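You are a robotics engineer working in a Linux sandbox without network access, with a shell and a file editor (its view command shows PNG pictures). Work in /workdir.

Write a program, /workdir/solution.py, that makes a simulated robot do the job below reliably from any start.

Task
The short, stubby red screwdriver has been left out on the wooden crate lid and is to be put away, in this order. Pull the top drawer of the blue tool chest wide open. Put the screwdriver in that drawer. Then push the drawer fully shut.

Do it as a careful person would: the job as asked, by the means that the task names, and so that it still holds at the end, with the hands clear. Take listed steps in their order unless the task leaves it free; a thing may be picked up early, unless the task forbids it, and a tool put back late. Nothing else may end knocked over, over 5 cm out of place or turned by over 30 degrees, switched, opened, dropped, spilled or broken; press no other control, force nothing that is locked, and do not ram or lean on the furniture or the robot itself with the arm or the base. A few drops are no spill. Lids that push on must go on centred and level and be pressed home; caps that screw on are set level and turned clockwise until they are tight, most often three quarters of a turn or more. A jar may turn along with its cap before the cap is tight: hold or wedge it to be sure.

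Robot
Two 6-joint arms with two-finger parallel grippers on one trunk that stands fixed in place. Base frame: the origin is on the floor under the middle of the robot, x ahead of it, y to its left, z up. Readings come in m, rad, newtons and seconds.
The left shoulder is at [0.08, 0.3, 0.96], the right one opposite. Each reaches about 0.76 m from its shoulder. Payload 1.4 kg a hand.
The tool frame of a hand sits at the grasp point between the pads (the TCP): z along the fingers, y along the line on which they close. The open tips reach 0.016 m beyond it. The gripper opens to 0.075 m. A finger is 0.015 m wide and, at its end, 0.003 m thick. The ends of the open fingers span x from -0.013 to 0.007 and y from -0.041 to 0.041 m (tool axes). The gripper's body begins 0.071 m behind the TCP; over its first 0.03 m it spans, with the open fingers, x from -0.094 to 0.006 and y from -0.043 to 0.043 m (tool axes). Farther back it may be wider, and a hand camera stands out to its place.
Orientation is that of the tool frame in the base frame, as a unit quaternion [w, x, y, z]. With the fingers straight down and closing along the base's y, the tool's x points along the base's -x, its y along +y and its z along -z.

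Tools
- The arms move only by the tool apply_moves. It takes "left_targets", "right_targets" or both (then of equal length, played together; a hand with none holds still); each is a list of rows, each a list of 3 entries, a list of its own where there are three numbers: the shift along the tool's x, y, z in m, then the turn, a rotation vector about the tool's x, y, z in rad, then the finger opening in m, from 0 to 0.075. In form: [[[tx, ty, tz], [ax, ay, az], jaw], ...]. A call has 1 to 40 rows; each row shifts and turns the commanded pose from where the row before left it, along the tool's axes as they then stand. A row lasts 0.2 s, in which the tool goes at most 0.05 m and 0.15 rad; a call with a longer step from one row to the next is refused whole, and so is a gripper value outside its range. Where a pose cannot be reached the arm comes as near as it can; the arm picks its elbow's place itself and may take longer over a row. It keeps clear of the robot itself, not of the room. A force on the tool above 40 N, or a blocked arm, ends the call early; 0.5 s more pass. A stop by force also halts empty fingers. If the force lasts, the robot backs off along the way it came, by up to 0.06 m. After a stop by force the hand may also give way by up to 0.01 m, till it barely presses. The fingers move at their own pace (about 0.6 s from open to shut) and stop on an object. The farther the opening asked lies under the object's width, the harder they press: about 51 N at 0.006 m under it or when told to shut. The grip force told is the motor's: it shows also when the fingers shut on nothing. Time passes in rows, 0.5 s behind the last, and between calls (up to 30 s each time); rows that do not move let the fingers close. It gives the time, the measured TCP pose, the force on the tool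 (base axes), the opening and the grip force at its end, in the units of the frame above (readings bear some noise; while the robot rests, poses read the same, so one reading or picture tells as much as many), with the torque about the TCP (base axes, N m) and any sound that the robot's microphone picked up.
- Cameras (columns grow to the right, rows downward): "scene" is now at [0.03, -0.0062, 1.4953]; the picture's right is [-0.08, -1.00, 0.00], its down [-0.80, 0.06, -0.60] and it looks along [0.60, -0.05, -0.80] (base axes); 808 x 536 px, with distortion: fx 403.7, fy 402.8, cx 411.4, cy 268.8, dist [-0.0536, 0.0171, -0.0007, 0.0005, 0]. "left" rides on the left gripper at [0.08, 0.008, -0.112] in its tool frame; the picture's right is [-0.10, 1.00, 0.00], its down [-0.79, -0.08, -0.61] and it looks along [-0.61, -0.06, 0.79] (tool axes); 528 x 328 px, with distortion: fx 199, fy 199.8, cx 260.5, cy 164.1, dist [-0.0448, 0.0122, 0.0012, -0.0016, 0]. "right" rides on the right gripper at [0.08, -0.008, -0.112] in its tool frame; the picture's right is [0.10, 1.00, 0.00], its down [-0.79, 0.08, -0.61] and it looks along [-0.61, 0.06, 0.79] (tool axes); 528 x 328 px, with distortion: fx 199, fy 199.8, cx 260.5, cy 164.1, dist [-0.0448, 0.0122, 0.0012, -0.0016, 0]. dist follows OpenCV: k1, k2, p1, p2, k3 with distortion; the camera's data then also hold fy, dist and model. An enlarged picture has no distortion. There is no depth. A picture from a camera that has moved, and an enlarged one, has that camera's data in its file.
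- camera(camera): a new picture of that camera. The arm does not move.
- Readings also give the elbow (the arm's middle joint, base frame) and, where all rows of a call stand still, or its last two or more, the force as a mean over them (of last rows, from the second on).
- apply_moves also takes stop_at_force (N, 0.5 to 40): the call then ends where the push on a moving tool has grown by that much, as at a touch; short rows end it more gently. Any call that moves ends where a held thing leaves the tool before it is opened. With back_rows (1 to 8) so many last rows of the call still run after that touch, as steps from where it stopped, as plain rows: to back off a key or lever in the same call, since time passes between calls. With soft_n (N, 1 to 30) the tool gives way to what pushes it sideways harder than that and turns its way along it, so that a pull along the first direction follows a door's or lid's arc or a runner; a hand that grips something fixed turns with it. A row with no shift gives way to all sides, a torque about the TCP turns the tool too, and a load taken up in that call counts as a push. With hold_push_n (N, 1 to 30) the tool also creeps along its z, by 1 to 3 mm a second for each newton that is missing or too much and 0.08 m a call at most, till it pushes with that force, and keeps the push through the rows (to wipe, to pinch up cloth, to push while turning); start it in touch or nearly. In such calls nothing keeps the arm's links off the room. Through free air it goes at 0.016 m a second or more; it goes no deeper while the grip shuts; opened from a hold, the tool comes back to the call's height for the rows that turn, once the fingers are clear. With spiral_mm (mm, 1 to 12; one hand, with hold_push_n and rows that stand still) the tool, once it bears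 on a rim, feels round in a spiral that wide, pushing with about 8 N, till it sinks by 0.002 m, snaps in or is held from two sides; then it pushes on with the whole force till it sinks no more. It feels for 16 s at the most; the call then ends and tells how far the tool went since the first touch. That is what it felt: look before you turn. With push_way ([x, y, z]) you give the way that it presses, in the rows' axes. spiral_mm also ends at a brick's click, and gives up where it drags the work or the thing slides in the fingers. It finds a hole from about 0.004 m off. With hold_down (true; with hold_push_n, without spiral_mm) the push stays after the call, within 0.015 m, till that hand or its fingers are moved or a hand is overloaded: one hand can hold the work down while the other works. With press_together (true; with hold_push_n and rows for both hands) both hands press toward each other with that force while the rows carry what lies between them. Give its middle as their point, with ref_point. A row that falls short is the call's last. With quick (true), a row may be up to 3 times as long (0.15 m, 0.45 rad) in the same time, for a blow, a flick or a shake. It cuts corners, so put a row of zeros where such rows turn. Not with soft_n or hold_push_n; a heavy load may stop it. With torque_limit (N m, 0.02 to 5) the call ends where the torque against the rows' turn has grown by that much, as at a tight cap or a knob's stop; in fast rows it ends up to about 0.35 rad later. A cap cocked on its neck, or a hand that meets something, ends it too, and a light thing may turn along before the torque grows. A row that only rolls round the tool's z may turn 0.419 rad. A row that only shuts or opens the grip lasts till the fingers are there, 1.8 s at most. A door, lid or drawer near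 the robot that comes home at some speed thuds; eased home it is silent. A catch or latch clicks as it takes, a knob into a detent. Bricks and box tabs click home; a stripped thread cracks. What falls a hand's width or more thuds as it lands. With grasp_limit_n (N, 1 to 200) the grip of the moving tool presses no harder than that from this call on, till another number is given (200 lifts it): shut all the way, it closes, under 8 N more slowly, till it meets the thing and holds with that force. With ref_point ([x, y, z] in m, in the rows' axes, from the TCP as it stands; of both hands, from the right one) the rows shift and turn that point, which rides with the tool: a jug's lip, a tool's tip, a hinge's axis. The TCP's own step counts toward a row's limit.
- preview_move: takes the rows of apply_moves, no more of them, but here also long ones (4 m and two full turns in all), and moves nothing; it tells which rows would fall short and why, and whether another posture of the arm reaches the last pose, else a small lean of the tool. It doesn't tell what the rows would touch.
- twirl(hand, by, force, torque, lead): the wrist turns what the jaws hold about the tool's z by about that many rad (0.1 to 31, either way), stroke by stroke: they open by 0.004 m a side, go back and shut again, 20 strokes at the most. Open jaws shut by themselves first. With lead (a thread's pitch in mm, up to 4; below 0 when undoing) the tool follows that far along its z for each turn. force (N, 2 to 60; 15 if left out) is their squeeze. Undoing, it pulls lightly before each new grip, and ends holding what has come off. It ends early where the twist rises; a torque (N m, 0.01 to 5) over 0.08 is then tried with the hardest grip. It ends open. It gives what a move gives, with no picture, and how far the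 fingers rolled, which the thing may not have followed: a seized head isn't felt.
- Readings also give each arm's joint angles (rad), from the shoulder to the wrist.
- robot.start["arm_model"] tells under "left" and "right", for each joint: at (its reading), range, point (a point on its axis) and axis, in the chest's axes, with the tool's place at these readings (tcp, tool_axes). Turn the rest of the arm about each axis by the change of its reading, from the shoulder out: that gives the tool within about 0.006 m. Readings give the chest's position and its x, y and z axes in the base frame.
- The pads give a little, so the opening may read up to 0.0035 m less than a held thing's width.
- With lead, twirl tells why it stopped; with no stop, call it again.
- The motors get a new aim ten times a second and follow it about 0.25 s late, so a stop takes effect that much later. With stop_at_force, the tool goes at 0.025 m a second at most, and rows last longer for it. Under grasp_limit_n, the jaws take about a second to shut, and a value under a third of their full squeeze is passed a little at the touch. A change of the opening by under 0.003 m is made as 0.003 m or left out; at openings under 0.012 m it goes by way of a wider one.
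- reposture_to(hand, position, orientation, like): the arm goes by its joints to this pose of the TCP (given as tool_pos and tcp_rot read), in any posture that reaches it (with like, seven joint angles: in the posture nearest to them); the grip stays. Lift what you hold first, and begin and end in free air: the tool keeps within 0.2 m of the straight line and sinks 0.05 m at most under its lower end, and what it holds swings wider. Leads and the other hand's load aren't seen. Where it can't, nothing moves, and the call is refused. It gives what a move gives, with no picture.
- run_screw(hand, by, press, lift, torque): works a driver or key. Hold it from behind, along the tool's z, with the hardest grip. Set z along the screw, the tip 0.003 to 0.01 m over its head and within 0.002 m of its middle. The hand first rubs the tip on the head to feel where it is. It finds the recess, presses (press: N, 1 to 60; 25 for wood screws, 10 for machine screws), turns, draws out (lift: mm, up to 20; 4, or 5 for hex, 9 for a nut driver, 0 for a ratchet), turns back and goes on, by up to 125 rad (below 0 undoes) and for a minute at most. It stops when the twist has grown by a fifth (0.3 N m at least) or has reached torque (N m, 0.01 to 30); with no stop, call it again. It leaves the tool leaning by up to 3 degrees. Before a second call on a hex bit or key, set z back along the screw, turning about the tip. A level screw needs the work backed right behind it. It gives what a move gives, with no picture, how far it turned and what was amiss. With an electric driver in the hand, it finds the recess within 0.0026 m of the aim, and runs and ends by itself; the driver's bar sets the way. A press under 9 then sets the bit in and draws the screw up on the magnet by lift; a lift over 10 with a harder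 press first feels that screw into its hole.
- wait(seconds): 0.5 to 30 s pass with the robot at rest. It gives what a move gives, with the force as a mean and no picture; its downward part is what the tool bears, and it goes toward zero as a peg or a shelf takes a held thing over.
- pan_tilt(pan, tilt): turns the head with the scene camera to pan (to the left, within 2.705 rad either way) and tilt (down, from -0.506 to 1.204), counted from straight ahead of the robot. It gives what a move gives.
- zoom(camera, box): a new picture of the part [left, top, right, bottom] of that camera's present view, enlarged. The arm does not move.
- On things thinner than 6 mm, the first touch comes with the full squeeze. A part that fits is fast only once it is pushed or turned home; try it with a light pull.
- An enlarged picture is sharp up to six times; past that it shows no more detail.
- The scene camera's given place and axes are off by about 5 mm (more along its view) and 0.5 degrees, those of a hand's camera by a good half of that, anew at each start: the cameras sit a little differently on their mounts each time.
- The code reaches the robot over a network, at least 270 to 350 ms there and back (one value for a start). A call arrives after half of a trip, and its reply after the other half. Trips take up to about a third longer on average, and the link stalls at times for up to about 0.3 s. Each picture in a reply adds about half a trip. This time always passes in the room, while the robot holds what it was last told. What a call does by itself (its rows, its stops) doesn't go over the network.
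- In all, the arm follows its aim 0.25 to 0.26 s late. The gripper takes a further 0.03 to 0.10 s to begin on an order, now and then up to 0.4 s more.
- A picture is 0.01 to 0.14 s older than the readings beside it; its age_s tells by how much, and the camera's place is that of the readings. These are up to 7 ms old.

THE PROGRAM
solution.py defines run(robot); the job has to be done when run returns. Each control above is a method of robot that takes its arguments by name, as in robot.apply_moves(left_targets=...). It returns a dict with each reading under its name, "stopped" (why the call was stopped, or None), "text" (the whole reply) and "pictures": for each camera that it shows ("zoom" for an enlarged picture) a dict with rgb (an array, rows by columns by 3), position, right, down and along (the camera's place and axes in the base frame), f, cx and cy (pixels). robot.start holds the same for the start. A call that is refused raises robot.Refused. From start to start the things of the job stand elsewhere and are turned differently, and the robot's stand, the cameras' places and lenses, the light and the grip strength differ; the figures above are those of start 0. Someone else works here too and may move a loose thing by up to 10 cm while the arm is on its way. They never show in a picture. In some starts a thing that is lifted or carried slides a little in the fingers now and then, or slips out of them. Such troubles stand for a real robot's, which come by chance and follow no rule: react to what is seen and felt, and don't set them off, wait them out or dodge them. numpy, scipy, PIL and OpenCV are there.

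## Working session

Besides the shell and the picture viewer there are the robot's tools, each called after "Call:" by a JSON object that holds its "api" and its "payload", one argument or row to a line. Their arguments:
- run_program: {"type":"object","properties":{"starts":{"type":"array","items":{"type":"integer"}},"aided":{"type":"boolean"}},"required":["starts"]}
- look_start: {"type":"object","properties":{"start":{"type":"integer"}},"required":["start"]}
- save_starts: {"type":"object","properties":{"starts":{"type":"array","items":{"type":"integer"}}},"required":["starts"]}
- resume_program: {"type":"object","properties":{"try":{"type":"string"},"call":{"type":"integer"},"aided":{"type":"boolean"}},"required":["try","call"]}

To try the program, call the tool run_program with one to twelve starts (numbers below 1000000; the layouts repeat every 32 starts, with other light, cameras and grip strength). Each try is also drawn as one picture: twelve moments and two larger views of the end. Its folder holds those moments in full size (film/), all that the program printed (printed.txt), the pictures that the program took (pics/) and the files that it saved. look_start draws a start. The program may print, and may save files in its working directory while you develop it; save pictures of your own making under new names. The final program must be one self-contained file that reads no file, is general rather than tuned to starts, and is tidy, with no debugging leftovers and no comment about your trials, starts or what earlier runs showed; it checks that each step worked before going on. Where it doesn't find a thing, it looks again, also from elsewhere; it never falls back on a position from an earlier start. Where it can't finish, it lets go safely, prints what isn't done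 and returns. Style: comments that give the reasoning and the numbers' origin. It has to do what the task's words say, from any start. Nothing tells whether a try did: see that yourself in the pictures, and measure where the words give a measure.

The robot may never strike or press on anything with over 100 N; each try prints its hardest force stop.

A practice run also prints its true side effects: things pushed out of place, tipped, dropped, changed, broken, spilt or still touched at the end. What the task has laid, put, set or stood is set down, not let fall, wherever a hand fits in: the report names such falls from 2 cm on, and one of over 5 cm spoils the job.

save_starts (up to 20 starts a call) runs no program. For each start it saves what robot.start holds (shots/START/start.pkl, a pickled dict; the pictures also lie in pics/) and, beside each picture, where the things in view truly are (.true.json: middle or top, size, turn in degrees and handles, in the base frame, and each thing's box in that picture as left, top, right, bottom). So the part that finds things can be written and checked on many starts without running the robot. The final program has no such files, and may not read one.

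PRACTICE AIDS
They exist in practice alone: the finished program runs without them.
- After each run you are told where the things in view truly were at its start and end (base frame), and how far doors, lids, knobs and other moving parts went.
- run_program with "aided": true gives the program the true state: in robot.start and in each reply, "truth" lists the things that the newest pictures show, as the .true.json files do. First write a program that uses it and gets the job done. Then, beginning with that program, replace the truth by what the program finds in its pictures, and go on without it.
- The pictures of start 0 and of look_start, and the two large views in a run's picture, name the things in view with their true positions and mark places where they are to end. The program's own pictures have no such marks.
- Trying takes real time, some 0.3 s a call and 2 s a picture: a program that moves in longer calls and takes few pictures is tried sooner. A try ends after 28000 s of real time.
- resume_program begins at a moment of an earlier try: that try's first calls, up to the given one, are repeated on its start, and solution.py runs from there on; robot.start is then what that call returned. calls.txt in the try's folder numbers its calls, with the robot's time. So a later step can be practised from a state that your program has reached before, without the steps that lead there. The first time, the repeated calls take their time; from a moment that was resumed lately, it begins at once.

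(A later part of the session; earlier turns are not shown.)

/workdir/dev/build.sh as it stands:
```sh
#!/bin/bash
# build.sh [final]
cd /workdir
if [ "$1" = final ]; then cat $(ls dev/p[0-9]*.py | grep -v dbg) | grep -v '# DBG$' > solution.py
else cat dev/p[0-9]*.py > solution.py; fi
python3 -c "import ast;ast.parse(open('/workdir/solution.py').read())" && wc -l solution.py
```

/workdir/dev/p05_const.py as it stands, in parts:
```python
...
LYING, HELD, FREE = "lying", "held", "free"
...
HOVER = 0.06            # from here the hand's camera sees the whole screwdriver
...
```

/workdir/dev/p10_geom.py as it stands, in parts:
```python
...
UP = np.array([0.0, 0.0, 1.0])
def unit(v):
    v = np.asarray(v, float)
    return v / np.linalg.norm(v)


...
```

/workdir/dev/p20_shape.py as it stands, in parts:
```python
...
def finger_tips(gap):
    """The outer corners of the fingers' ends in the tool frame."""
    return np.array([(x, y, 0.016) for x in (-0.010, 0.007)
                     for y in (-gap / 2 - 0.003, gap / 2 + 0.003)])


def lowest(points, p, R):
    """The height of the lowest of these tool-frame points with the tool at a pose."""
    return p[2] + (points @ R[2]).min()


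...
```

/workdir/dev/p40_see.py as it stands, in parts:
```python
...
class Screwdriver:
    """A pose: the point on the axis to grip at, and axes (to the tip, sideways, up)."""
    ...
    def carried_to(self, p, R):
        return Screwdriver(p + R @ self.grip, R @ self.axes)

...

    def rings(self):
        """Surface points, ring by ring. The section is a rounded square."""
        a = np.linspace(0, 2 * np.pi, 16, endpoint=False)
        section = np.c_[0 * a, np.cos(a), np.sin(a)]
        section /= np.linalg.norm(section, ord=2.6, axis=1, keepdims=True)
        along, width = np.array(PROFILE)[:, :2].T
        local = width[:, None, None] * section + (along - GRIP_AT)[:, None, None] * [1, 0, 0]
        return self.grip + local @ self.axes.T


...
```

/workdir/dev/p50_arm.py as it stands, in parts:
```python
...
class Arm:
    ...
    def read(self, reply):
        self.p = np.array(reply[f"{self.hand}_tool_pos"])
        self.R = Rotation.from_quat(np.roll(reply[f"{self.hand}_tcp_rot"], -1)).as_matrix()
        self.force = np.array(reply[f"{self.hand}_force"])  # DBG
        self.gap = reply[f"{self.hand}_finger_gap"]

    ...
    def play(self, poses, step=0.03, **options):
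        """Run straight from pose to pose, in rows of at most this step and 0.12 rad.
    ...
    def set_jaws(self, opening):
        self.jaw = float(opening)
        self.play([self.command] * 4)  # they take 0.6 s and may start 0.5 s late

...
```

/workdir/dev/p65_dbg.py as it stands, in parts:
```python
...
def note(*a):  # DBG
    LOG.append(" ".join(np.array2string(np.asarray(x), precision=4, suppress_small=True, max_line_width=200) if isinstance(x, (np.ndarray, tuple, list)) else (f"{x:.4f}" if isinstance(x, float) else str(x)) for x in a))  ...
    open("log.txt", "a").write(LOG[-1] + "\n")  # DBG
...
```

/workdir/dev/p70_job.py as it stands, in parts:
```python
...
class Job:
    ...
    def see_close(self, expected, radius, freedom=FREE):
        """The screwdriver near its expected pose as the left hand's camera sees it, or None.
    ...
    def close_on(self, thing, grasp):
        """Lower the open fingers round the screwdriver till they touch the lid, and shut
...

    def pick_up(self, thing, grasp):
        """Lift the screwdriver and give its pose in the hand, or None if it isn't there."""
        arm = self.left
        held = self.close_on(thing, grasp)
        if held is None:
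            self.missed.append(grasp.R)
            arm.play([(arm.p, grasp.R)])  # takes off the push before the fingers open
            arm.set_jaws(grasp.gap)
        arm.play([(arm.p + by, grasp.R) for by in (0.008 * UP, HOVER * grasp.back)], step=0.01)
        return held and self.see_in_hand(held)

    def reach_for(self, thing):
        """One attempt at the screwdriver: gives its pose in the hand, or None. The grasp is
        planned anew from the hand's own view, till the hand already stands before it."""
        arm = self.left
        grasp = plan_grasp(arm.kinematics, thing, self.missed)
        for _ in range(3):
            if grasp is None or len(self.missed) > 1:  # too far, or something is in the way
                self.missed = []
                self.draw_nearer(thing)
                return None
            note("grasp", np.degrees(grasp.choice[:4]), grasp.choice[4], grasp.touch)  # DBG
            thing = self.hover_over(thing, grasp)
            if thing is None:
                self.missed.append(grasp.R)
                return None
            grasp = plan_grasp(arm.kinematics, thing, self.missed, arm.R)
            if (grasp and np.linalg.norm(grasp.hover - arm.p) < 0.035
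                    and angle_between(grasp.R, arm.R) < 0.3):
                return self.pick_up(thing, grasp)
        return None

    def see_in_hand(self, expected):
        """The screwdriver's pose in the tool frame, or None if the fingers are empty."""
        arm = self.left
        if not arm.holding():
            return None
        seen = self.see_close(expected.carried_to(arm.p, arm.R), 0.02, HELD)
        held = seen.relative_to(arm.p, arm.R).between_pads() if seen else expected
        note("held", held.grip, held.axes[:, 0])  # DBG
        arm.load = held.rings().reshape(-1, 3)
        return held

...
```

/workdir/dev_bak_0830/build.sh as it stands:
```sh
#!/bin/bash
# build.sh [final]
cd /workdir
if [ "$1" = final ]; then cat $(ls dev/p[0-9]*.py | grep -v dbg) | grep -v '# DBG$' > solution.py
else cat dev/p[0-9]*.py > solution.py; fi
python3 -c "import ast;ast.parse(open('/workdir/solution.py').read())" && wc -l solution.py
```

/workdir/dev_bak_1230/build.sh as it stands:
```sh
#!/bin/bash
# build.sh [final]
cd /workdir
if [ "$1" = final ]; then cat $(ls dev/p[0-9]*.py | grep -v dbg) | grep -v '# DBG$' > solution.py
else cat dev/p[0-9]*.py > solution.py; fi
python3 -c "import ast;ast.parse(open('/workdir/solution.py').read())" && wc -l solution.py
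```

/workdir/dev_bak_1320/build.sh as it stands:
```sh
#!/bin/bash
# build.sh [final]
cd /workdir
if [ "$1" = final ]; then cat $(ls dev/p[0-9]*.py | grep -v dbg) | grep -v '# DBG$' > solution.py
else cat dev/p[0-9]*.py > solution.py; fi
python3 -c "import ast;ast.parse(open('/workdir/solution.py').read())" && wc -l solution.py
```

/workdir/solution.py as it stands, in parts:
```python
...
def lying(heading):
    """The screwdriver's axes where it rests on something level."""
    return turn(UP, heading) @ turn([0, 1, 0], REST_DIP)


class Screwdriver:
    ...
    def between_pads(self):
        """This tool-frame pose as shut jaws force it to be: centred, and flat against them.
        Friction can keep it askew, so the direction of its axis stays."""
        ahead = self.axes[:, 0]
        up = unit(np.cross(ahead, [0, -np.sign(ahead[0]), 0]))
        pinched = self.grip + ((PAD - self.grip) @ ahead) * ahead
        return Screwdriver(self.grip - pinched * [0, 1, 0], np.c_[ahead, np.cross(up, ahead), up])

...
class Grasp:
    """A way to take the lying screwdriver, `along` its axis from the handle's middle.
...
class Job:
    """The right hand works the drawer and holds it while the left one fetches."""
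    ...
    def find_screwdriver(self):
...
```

```bash
cd /workdir; python3 - <<'E'
p='dev/p70_job.py'
s=open(p).read()
old=s[s.index("    def pick_up(self, thing, grasp):"):s.index("    def reach_for(self, thing):")]
new='''    def lift_off(self, grasp):
        arm = self.left
        arm.play([(arm.p + by, grasp.R) for by in (0.008 * UP, HOVER * grasp.back)], step=0.01)

    def pick_up(self, thing, grasp):
        """Lift the screwdriver and give its pose in the hand, or None if it isn't there."""
        arm = self.left
        held = self.close_on(thing, grasp)
        if held is None:
            self.missed.append(grasp.R)
        else:
            self.lift_off(grasp)
            held = self.see_in_hand(held)
            if held is None or (held.depth() > -0.003 and arm.gap > grasp.width - 0.003):
                return held
            # The tips have it above its widest part, and would squeeze it out on the way.
            # So it goes back on the lid; a sinking hand trails its command by 8 mm.
            height = lowest(arm.load, arm.p, arm.R) - grasp.surface + 0.008
            note("put back", held.depth(), arm.gap, height)  # DBG
            arm.play([(arm.p - height / grasp.back[2] * grasp.back, grasp.R)], step=0.004)
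        arm.play([(arm.p, grasp.R)])  # takes off the push before the fingers open
        arm.set_jaws(grasp.gap)
        self.lift_off(grasp)
        return None

'''
s=s.replace(old,new)
s=s.replace("seen = self.see_close(expected.carried_to(arm.p, arm.R), 0.02, HELD)","seen = self.see_close(expected.carried_to(arm.p, arm.R), 0.03, HELD)")
open(p,'w').write(s)
p='dev/p40_see.py'
s=open(p).read()
old='    def rings(self):\n'
new='''    def depth(self):
        """For a pose in the tool frame: how far the fingertips reach past the axis."""
        across_axis = unit(np.cross(self.axes[:, 0], [0, np.sign(self.axes[0, 0]), 0]))
        return ((finger_tips(0) - self.grip) @ across_axis).max()

'''+old
s=s.replace(old,new)
open(p,'w').write(s)
E
dev/build.sh; python3 - <<'E'
import sys; sys.path.insert(0,'/workdir')
import numpy as np, solution as S
for g,a in (([0.0092,0.0002,0.0157],[-0.6744,-0.2025,0.71]),([-0.0016,0,0.0056],[0.8158,-0.0074,-0.5782]),([-0.0037,0.0007,0.0168],[-0.9318,0.186,0.3117])):
    print(S.Screwdriver(np.array(g),np.c_[a,a,a]).depth())
E
sed -n '/^stow/,$p' runs/025_start262/log.txt | cut -c1-330
```

```text
1238 solution.py
-0.0013885021986606747
0.013457883833951611
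0.002635738776175106
stow 0.0078 [ 0.6133 -0.149   0.8823] [ 0.4825 -0.6269 -0.6117] fall 0.0075 room 0.1800 0.2309
    l t105 p [0.6112 0.1199 0.9973] lag [ -47.9 -203.9   10.6] F [ 1.4  0.1 -0.7] gap 0.0342   
    l t110 p [ 0.5611 -0.0813  1.0046] lag [ 2.2 -2.7  3.3] F [ 1.8 -0.7  1.6] gap 0.0342   
hand sees [ 0.5677 -0.0869  0.999 ] [-0.1 -0.6  0.9] [-144.   -2.] 0.7965
held [ 0.002  -0.0002  0.0101] [-0.9988  0.0467  0.0114]
    l t114 p [ 0.5908 -0.1238  0.9307] lag [ 5.9 -3.5  3.4] F [-6.7  6.3 -0.4] gap 0.0342   
    l t116 p [ 0.6052 -0.1375  0.9214] lag [ 4.  -2.  -0.6] F [-10.6   8.8  -0.5] gap 0.0342   
    l t117 p [ 0.6075 -0.1425  0.9057] lag [ 4.8 -2.  -1.4] F [-0.4  0.  -0.4] gap 0.0342   
    l t118 p [ 0.6154 -0.1506  0.8957] lag [ 2.7 -0.5 -4.8] F [-8.   7.8 -1.1] gap 0.0342   
    l t120 p [ 0.6156 -0.1506  0.8954] lag [ 2.5 -0.5 -7.5] F [-7.4  6.6  1.6] gap 0.0342   
    l t121 p [ 0.6167 -0.1514  0.8959] lag [  1.4   0.3 -11. ] F [ 2.1 -1.5  1.3] gap 0.0342   
    l t122 p [ 0.6172 -0.1525  0.8955] lag [  0.9   1.4 -13.6] F [0.3 1.9 1.2] gap 0.0342   
    l t123 p [ 0.6183 -0.1532  0.8956] lag [ -0.2   2.1 -16.7] F [ 3.4 -1.2  2. ] gap 0.0342   
floor True [ 5.  -4.2 13.3]
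    l t124 p [ 0.6168 -0.1523  0.8959] lag [ 1.3  1.2 -8. ] F [ 1.6 -0.3 -0.9] gap 0.0342   
    l t126 p [ 0.6186 -0.1549  0.9004] lag [ -0.5   3.8 -12.5] F [ 5.2 -3.7  1.6] gap 0.0452   
    l t128 p [ 0.5942 -0.1432  0.9356] lag [-30.9  59.2  72.3] F [ 0.5 -0.1 -0.1] gap 0.0452 stopped in row 11 (left hand): the force on the tool passed its limit at 40 N (the readings are from after the stop); the commanded pose is now the me  
    l t137 p [0.3555 0.466  0.964 ] lag [  2.8  -3.  -14. ] F [2.5 1.1 0. ] gap 0.0452   
red near drawer [ 0.6577 -0.1928  0.8685]
    r t142 p [ 0.7661 -0.4003  0.9009] lag [-5.4 -0.6  8.8] F [-15.4   1.3   2.4] gap 0.0267   
    r t144 p [ 0.8047 -0.401   0.9019] lag [-7.4  0.2  7.8] F [-10.2   0.7   0.9] gap 0.0264   
    r t145 p [ 0.8073 -0.4009  0.902 ] lag [-7.   0.1  7.7] F [-13.1   2.2   2. ] gap 0.0264   
    r t146 p [ 0.8104 -0.4007  0.9019] lag [-7.1 -0.   7.8] F [-10.6   2.6   1. ] gap 0.0264   
    r t147 p [ 0.8135 -0.4026  0.902 ] lag [-7.2  1.9  7.7] F [-11.2   2.3   1.1] gap 0.0264   
    r t148 p [ 0.8153 -0.4006  0.9026] lag [-6.  -0.1  7.1] F [ 1.2 -0.5  0.4] gap 0.0261 stopped in row 1 (right hand): the force on the tool changed by as much as was asked; the commanded pose now lies on the row's line, as far along as t  
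    r t150 p [ 0.8158 -0.4002  0.9023] lag [ 2.5 -0.4  0.3] F [-6.2  0.9  0.2] gap 0.0258 stopped in row 1 (right hand): the force on the tool changed by as much as was asked; the commanded pose now lies on the row's line, as far along as t  
    r t151 p [ 0.8165 -0.4004  0.902 ] lag [2.3 0.2 0.3] F [-12.7   1.4   1.1] gap 0.0258 stopped in row 1 (right hand): the force on the tool changed by as much as was asked; the commanded pose now lies on the row's line, as far along as t  
    r t152 p [ 0.817  -0.4001  0.9018] lag [ 2.5 -0.3  0.2] F [-14.4   2.4   1.2] gap 0.0255 stopped in row 1 (right hand): the force on the tool passed its limit at 40 N (the readings are from after the stop); the commanded pose is now the me  
drawer 0.0007 0.0255
    r t154 p [ 0.8175 -0.4001  0.9024] lag [-0.5  0.  -0.6] F [-6.3  0.3  0.5] gap 0.0603   
    r t157 p [ 0.7472 -0.3981  0.8863] lag [-0.2 -2.2 15.5] F [10.4 -0.8 -4.3] gap 0.0603   
    r t164 p [ 0.4034 -0.3008  0.9427] lag [-3.5  0.8  7.3] F [3.4 0.2 1.1] gap 0.0603   
shut check 0.0007 [ 0.0151  0.0006 -0.3626]
```

View /workdir/runs/025_start262/film.png

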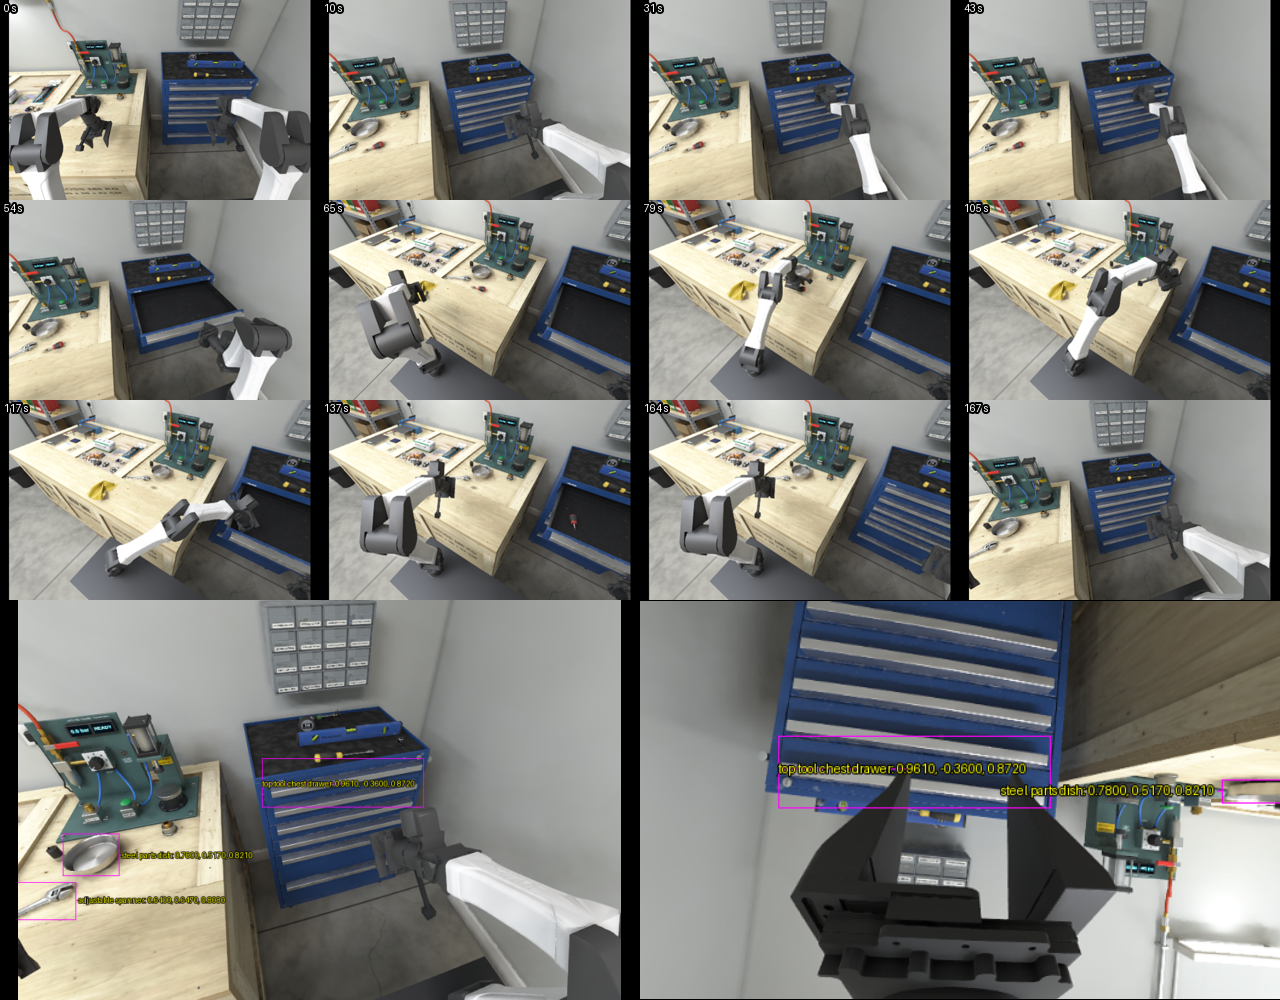

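Call:
{"api": "run_program", "payload": {
  "starts": [264]
}}

```text
start 264: the program ran to its end; ended at 159 s after 100 calls; force stops 0; side effects: none; picture: runs/026_start264/film.png
truly, at the start (base frame, m): top tool chest drawer middle [0.911, -0.26, 0.872], slid to 0.0 (shut 0.0, open 0.375); stubby screwdriver middle [0.639, 0.349, 0.816], turned -125.0 degrees; bronze bush middle [0.8, 0.4, 0.832], slid to 0.0 (shut 0.0, open 0.012); rod gland middle [0.8, 0.4, 0.815], turned -90.0 degrees
truly, at the end (base frame, m): top tool chest drawer middle [0.911, -0.26, 0.872], slid to 0.0 (shut 0.0, open 0.375); stubby screwdriver middle [0.946, -0.096, 0.868], turned 173.0 degrees; adjustable spanner middle [0.656, 0.71, 0.808], turned -65.0 degrees; nut driver middle [0.835, -0.262, 0.975], turned -91.0 degrees
truly, parts that move: top tool chest drawer slides from 0 (shut) to 375 (open) mm: 0 at the start, 0 to 375 on the way, 0 at the end; bronze bush slides from 0 (shut) to 12 (open) mm: 0 at the start, 0 to 0 on the way, 0 at the end; second tool chest drawer slides from 0 (shut) to 375 (open) mm: 0 at the start, 0 to 0 on the way, 0 at the end; third tool chest drawer slides from 0 (shut) to 375 (open) mm: 0 at the start, 0 to 0 on the way, 0 at the end; fourth tool chest drawer slides from 0 (shut) to 375 (open) mm: 0 at the start, 0 to 0 on the way, 0 at the end; press ram slides from 0 (shut) to 60 (open) mm: -0 at the start, -0 to -0 on the way, -0 at the end; press button slides from 0 (shut) to 6 (open) mm: -0 at the start, -0 to -0 on the way, -0 at the end
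The screwdriver is in the top drawer, and the drawer is shut.
```

```bash
cd /workdir; sed -n '/^found/,$p' runs/026_start264/log.txt | cut -c1-200 | head -70
```

```text
found scene [0.6534 0.3729 0.8165] -125.6932 r 0.5980
grasp [180.   0.  40.   0.] 0 [0.6499 0.368  0.8168]
    l t72 p [0.6381 0.3506 0.8774] lag [-0.1  0.7 -4.3] F [0.5 0.1 1.9] gap 0.0561   
hand sees [0.6567 0.371  0.8117] [ 3.2 -1.9 -4.8] [-129.   -5.] 0.7932
grasp [180.   0.  40.   0.] 0 [0.6529 0.3663 0.812 ]
    l t75 p [0.6461 0.3541 0.853 ] lag [-0.6  2.8 -8.1] F [-0.5 -0.2  2.1] gap 0.0561   
    l t77 p [0.6482 0.3601 0.8325] lag [-0.6  3.1 -7.9] F [-7.4  0.2  1.8] gap 0.0561   
    l t78 p [0.648  0.3634 0.8174] lag [ 2.2  3.3 -3.9] F [0.5 0.1 0.6] gap 0.0561   
    l t79 p [0.6496 0.3634 0.8168] lag [ 0.6  3.3 -6.3] F [-3.6 -0.5  0.2] gap 0.0561   
    l t80 p [0.6498 0.3635 0.8155] lag [ 0.4  3.2 -8. ] F [-5.7 -1.1  1.4] gap 0.0561   
    l t81 p [0.6498 0.3636 0.8153] lag [  0.4   3.1 -10.8] F [-4.3 -1.1  2.6] gap 0.0561   
    l t82 p [0.6498 0.3636 0.8152] lag [  0.4   3.1 -13.7] F [-0.2 -2.1  4. ] gap 0.0561   
touch True [-3.1 -2.7  3.2]
hand sees [0.658  0.3753 0.8123] [1.3 4.3 0.6] [-128.   -5.] 0.7272
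missing [ 4.5  6.9 -2.6]
    l t84 p [0.65   0.3641 0.8147] lag [  4.6   9.5 -13.2] F [-14.3  -2.3   3.8] gap 0.0561   
slid [ 4.3  6.4 -2.1]
    l t86 p [0.652  0.371  0.8164] lag [ 2.6  2.6 -5.9] F [-3.8 -1.3  1.9] gap 0.0561   
    l t86 p [0.652  0.371  0.8165] lag [ 2.6  2.6 -3. ] F [-5.7 -0.2  0.7] gap 0.0561   
    l t88 p [0.6532 0.3711 0.8183] lag [ 1.4  2.5 -1.8] F [-16.6   0.5  -0.3] gap 0.0561   
    l t89 p [0.6541 0.3711 0.8192] lag [ 0.5  2.5 -2.7] F [-7.6 -0.6  0.3] gap 0.0350   
shut on 0.0350 0.0330
    l t92 p [0.6375 0.3551 0.8589] lag [ 3.8 -0.  16.7] F [-3.5  0.  -1.7] gap 0.0350   
hand sees [0.6431 0.3579 0.8532] [ 2.3 -1.6  1.4] [-131.   -4.] 0.6669
held [-0.001   0.      0.0079] [ 0.8243  0.0418 -0.5646]
stow 0.0266 [ 0.5919 -0.0877  0.881 ] [ 0.5352 -0.4937 -0.6854] fall 0.0074 room 0.1800 0.3935
    l t102 p [ 0.538 -0.034  1.   ] lag [-0.4 -3.5 11.5] F [ 1.1 -0.1 -0.3] gap 0.0350   
hand sees [ 0.5429 -0.0388  0.9958] [ 0.  -1.4  1.1] [179.   5.] 0.7247
held [-0.0009  0.      0.0079] [ 0.8118  0.0432 -0.5823]
    l t105 p [ 0.5706 -0.0669  0.9327] lag [ 3.2 -4.   1.8] F [-9.4  6.1 -3.3] gap 0.0350   
    l t107 p [ 0.583  -0.0795  0.9203] lag [ 1.2 -2.2 -1.4] F [-12.3   9.3  -1.8] gap 0.0350   
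    l t108 p [ 0.5846 -0.0812  0.9025] lag [ 3.1 -3.6  0.2] F [-8.9  6.  -1. ] gap 0.0350   
    l t109 p [ 0.5933 -0.0887  0.8924] lag [ 1.7 -2.6 -1.2] F [-9.   4.9 -1.5] gap 0.0350   
    l t110 p [ 0.5939 -0.089   0.891 ] lag [ 1.1 -2.3 -2.8] F [-7.2  4.6 -0.9] gap 0.0350   
    l t111 p [ 0.5945 -0.0895  0.8915] lag [ 0.5 -1.8 -6.3] F [0.1 0.6 1.7] gap 0.0350   
    l t112 p [ 0.5948 -0.0896  0.8902] lag [ 0.2 -1.7 -8. ] F [ 3.5 -1.8  0.8] gap 0.0350   
    l t113 p [ 0.5945 -0.0895  0.8854] lag [ 0.5 -1.8 -6.2] F [ 2.1 -1.2  1.4] gap 0.0350   
    l t114 p [ 0.5942 -0.0893  0.8812] lag [ 0.8 -2.  -5. ] F [-7.   3.8  0.2] gap 0.0350   
    l t115 p [ 0.5945 -0.0901  0.8803] lag [ 0.5 -1.2 -7.1] F [ 3.3 -1.9  1.4] gap 0.0350   
    l t116 p [ 0.5949 -0.0907  0.8794] lag [ 0.1 -0.6 -9.2] F [2.4 0.4 2.3] gap 0.0350   
    l t117 p [ 0.5962 -0.0911  0.8794] lag [ -1.2  -0.2 -12.2] F [ 2.2 -0.9  2.1] gap 0.0350   
    l t118 p [ 0.5974 -0.092   0.8795] lag [ -2.4   0.7 -15.3] F [ 5.4 -3.   2.7] gap 0.0350   
floor True [ 5.5 -4.3 -1.5]
    l t119 p [ 0.5975 -0.0918  0.8796] lag [-2.5  0.5 -6.4] F [-4.5  3.7 -1.2] gap 0.0350   
    l t122 p [ 0.5991 -0.0935  0.8834] lag [ -4.1   2.2 -10.2] F [-1.   0.4  0.3] gap 0.0459   
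    l t126 p [ 0.541  -0.0406  1.0088] lag [-3.4  3.1  2.7] F [ 7.9 -4.1  1.5] gap 0.0459   
    l t132 p [0.3595 0.4617 0.9536] lag [-1.2  1.2 -3.6] F [ 0.2 -0.4  4.3] gap 0.0459   
red near drawer [ 0.5736 -0.097   0.8685]
    r t137 p [ 0.713  -0.1576  0.9004] lag [ 4.2  0.2 16.7] F [-10.9  -3.7   0.1] gap 0.0257   
    r t139 p [ 0.7623 -0.1568  0.9009] lag [ 1.6 -0.2 16.2] F [-9.1 -3.6  0.1] gap 0.0257   
    r t140 p [ 0.7659 -0.1575  0.9007] lag [ 1.   0.5 16.4] F [-11.4  -4.5  -0.5] gap 0.0257   
    r t141 p [ 0.7687 -0.1564  0.901 ] lag [ 1.2 -0.6 16.1] F [-9.5 -3.8 -0.3] gap 0.0254   
    r t142 p [ 0.7721 -0.1558  0.9011] lag [ 0.8 -1.2 16. ] F [-8.6 -2.8 -0.1] gap 0.0254   
    r t143 p [ 0.7741 -0.1567  0.9007] lag [ 1.8 -0.2 16.4] F [-2.3 -1.2 -0.8] gap 0.0254 stopped in row 1 (right hand): the force on the tool changed by as much as was asked; the commanded pose now l
    r t145 p [ 0.774  -0.1562  0.9006] lag [ 3.1 -0.5  0.1] F [-7.3 -2.7 -0.1] gap 0.0251 stopped in row 1 (right hand): the force on the tool changed by as much as was asked; the commanded pose now l
    r t146 p [ 0.7744 -0.1577  0.9009] lag [ 2.6  1.5 -0.3] F [-1.2 -0.7 -0.2] gap 0.0251 stopped in row 1 (right hand): the force on the tool changed by as much as was asked; the commanded pose now l
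drawer 0.0003 0.0251
    r t148 p [ 0.7738 -0.1569  0.8988] lag [ 0.6 -0.8  2.1] F [-2.4 -0.8 -0.3] gap 0.0601   
    r t150 p [ 0.7051 -0.1584  0.8922] lag [-0.7  0.1  8.7] F [ 6.3  1.6 -2.9] gap 0.0601   
    r t156 p [ 0.4042 -0.2975  0.9552] lag [-4.3 -2.6 -5.2] F [2.6 0.4 1.4] gap 0.0601   
shut check 0.0003 [ 0.0399  0.0097 -0.13  ]
```

```bash
cd /workdir; sed -n 68,82p runs/025_start264/calls.txt | cut -c1-150; cat > dev/x_slid.py <<'E'


def run(robot):
    """Test only: go on from just after a lift in which the screwdriver slid."""
    start = dict(robot.start)
    print(sorted(start))
    start["pictures"] = {"scene": robot.camera(camera="scene")["pictures"]["scene"],
                         "left": robot.camera(camera="left")["pictures"]["left"]}

    class R:
        Refused = robot.Refused
        def __getattr__(self, name):
            return start if name == "start" else getattr(robot, name)
    job = Job(R())
    arm = job.left
    thing = Screwdriver(np.array([0.6572, 0.3728, 0.8111]), lying(np.radians(-128)))
    grasp = job.grasp = Grasp(thing, np.pi, 0, np.radians(40), 0, 0)
    arm.jaw, arm.command = 0, (np.array([0.6408, 0.3571, 0.8717]), grasp.R)
    a = unit(np.array([0.8158, -0.0074, -0.5782]))
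    held = Screwdriver(np.array([-0.0016, 0, 0.0056]), np.c_[a, a, a]).between_pads()
    job.close_on = lambda *a: held
    def first(grasp):
        del job.lift_off
    job.lift_off = first
    print("first", job.pick_up(thing, grasp))
    del job.close_on
    for _ in range(3):
        held = job.reach_for(job.find_screwdriver())
        print(held and held.depth())
        if held:
            break
E
dev/build.sh; cat dev/x_slid.py >> solution.py
```

```text
68 106.7 s apply_moves
69 108.5 s pan_tilt
70 108.8 s camera
71 112.1 s apply_moves
72 113.9 s pan_tilt
73 114.2 s camera
74 114.6 s zoom
75 120.9 s apply_moves
76 122.4 s pan_tilt
77 122.7 s camera
78 129.7 s apply_moves
79 129.9 s camera
80 133.1 s apply_moves
81 133.4 s camera
82 135.5 s apply_moves
1238 solution.py
```

```bash
cd /workdir; sed -n 55,68p runs/025_start264/calls.txt | cut -c1-150
```

```text
55 81.5 s apply_moves
56 82.5 s apply_moves
57 82.8 s camera
58 83.2 s zoom
59 85.0 s apply_moves
60 86.0 s apply_moves
61 87.8 s apply_moves
62 90.1 s apply_moves
63 90.4 s camera
64 90.9 s zoom
65 97.5 s apply_moves
66 99.7 s apply_moves
67 99.9 s camera
68 106.7 s apply_moves
```

Call:
{"api": "resume_program", "payload": {
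  "try": "025_start264",
  "call": 62
}}

```text
start 264: the program ran to its end; ended at 141 s after 36 calls; force stops 0; side effects: stubby screwdriver is still touched; tool chest drawer6 is still touched; picture: runs/027_start264/film.png
truly, at the start (base frame, m): top tool chest drawer middle [0.911, -0.26, 0.872], slid to 0.0 (shut 0.0, open 0.375); stubby screwdriver middle [0.639, 0.349, 0.816], turned -125.0 degrees; bronze bush middle [0.8, 0.4, 0.832], slid to 0.0 (shut 0.0, open 0.012); rod gland middle [0.8, 0.4, 0.815], turned -90.0 degrees
truly, at the end (base frame, m): top tool chest drawer middle [0.536, -0.26, 0.872], slid to 0.375 (shut 0.0, open 0.375); stubby screwdriver middle [0.613, 0.325, 0.857], turned -128.0 degrees; top tool chest drawer inside top [0.626, -0.26, 0.852], turned -90.0 degrees; bronze bush middle [0.8, 0.4, 0.832], slid to 0.0 (shut 0.0, open 0.012); rod gland middle [0.8, 0.4, 0.815], turned -90.0 degrees; steel parts dish middle [0.796, 0.58, 0.821], turned -90.0 degrees; adjustable spanner middle [0.656, 0.71, 0.808], turned -65.0 degrees; press button middle [0.927, 0.545, 0.869], slid to -0.0 (shut 0.0, open 0.006); press ram middle [0.95, 0.4, 1.016], slid to -0.0 (shut 0.0, open 0.06); pressure switch middle [0.836, 0.7, 0.83], turned -90.0 degrees; brass blanking cap middle [0.935, 0.67, 0.868], turned -90.0 degrees
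truly, parts that move: top tool chest drawer slides from 0 (shut) to 375 (open) mm: 0 at the start, 0 to 375 on the way, 375 at the end; bronze bush slides from 0 (shut) to 12 (open) mm: 0 at the start, 0 to 0 on the way, 0 at the end; second tool chest drawer slides from 0 (shut) to 375 (open) mm: 0 at the start, 0 to 0 on the way, 0 at the end; third tool chest drawer slides from 0 (shut) to 375 (open) mm: 0 at the start, 0 to 0 on the way, 0 at the end; fourth tool chest drawer slides from 0 (shut) to 375 (open) mm: 0 at the start, 0 to 0 on the way, 0 at the end; press ram slides from 0 (shut) to 60 (open) mm: -0 at the start, -0 to -0 on the way, -0 at the end; press button slides from 0 (shut) to 6 (open) mm: -0 at the start, -0 to -0 on the way, -0 at the end
['arm_model', 'chest axes', 'chest position', 'head pan, tilt', "left joints allow a turn about the tool's z of", 'left_elbow', 'left_finger_force', 'left_finger_gap', 'left_force', 'left_joint angles', 'left_moment', 'left_tcp_rot', 'left_tool_pos', 'pictures', 'right_elbow', 'right_finger_force', 'right_finger_gap', 'right_force', 'right_joint angles', 'right_moment', 'right_tcp_rot', 'right_tool_pos', 'stopped', 't', 'text']
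first None
0.009208966010475956
```

```bash
cd /workdir; cut -c1-200 runs/027_start264/log.txt | head -24
```

```text
hand sees [0.6387 0.3549 0.8307] [ -1.4  -5.9 -21.2] [-129.   -3.] 0.6357
held [0.0158 0.0001 0.0188] [ 0.8197  0.0152 -0.5726]
put back -0.0073 0.0288 0.0277
    l t96 p [0.6426 0.3594 0.8403] lag [  0.8   5.5 -12.7] F [ 6.4 -0.9  4.7] gap 0.0288   
    l t97 p [0.643  0.3566 0.8407] lag [-0.4  2.8 -0.4] F [-9.4  1.   0. ] gap 0.0288   
    l t98 p [0.643  0.357  0.8398] lag [-0.4  2.4  0.5] F [ 3.7 -0.3 -0.1] gap 0.0558   
    l t100 p [0.6277 0.3392 0.8833] lag [ 2.7  1.6 12.9] F [-1.2  0.4 -4.1] gap 0.0558   
    l t107 p [0.2319 0.5974 0.9497] lag [-2.5 -2.6  0.3] F [1.8 1.1 0.3] gap 0.0558   
found scene [0.6441 0.3614 0.8165] -125.6907 r 0.5871
grasp [180.   0.  35.   0.] 0 [0.6408 0.3568 0.8171]
    l t117 p [0.6313 0.3392 0.8836] lag [-1.1  2.9 -9.3] F [-4.5  0.2  0.9] gap 0.0558   
hand sees [0.6479 0.3599 0.8111] [ 3.8 -1.4 -5.4] [-129.   -4.] 0.7887
grasp [180.   0.  35.   0.] 0 [0.6444 0.3555 0.8117]
    l t120 p [0.6388 0.344  0.8563] lag [ -1.    3.3 -11.2] F [-6.8  0.   1. ] gap 0.0558   
    l t121 p [0.6414 0.3505 0.832 ] lag [ -2.2   3.2 -10.4] F [-4.  -0.2  1.2] gap 0.0558   
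    l t122 p [0.6416 0.3531 0.82  ] lag [-1.4  3.3 -9.2] F [2.9 0.2 1.3] gap 0.0558   
    l t123 p [0.6423 0.353  0.8187] lag [ -2.1   3.4 -10.9] F [ 1.1 -0.4  1.2] gap 0.0558   
    l t124 p [0.6421 0.353  0.8164] lag [ -1.9   3.4 -11.6] F [ 0.6 -0.5  2.2] gap 0.0558   
    l t125 p [0.6421 0.353  0.8163] lag [ -1.9   3.4 -14.5] F [ 2.2 -1.1  3.3] gap 0.0558   
    l t126 p [0.6421 0.353  0.8161] lag [ -1.9   3.4 -17.3] F [ 5.6 -0.5  4.8] gap 0.0558   
    l t127 p [0.6421 0.353  0.8156] lag [ -1.9   3.4 -19.8] F [ 5.8 -1.1  5.8] gap 0.0558   
    l t128 p [0.6421 0.3529 0.8154] lag [ -1.9   3.5 -22.6] F [ 6.6 -1.5  6.8] gap 0.0558   
touch True [-2.3 -2.6  3.7]
hand sees [0.6494 0.3643 0.8121] [1.5 4.3 1. ] [-128.   -5.] 0.7208
```

```bash
cd /workdir; dev/build.sh; rm -rf dev_bak_1320; cp -r dev dev_bak_1420
```

```text
1238 solution.py
```

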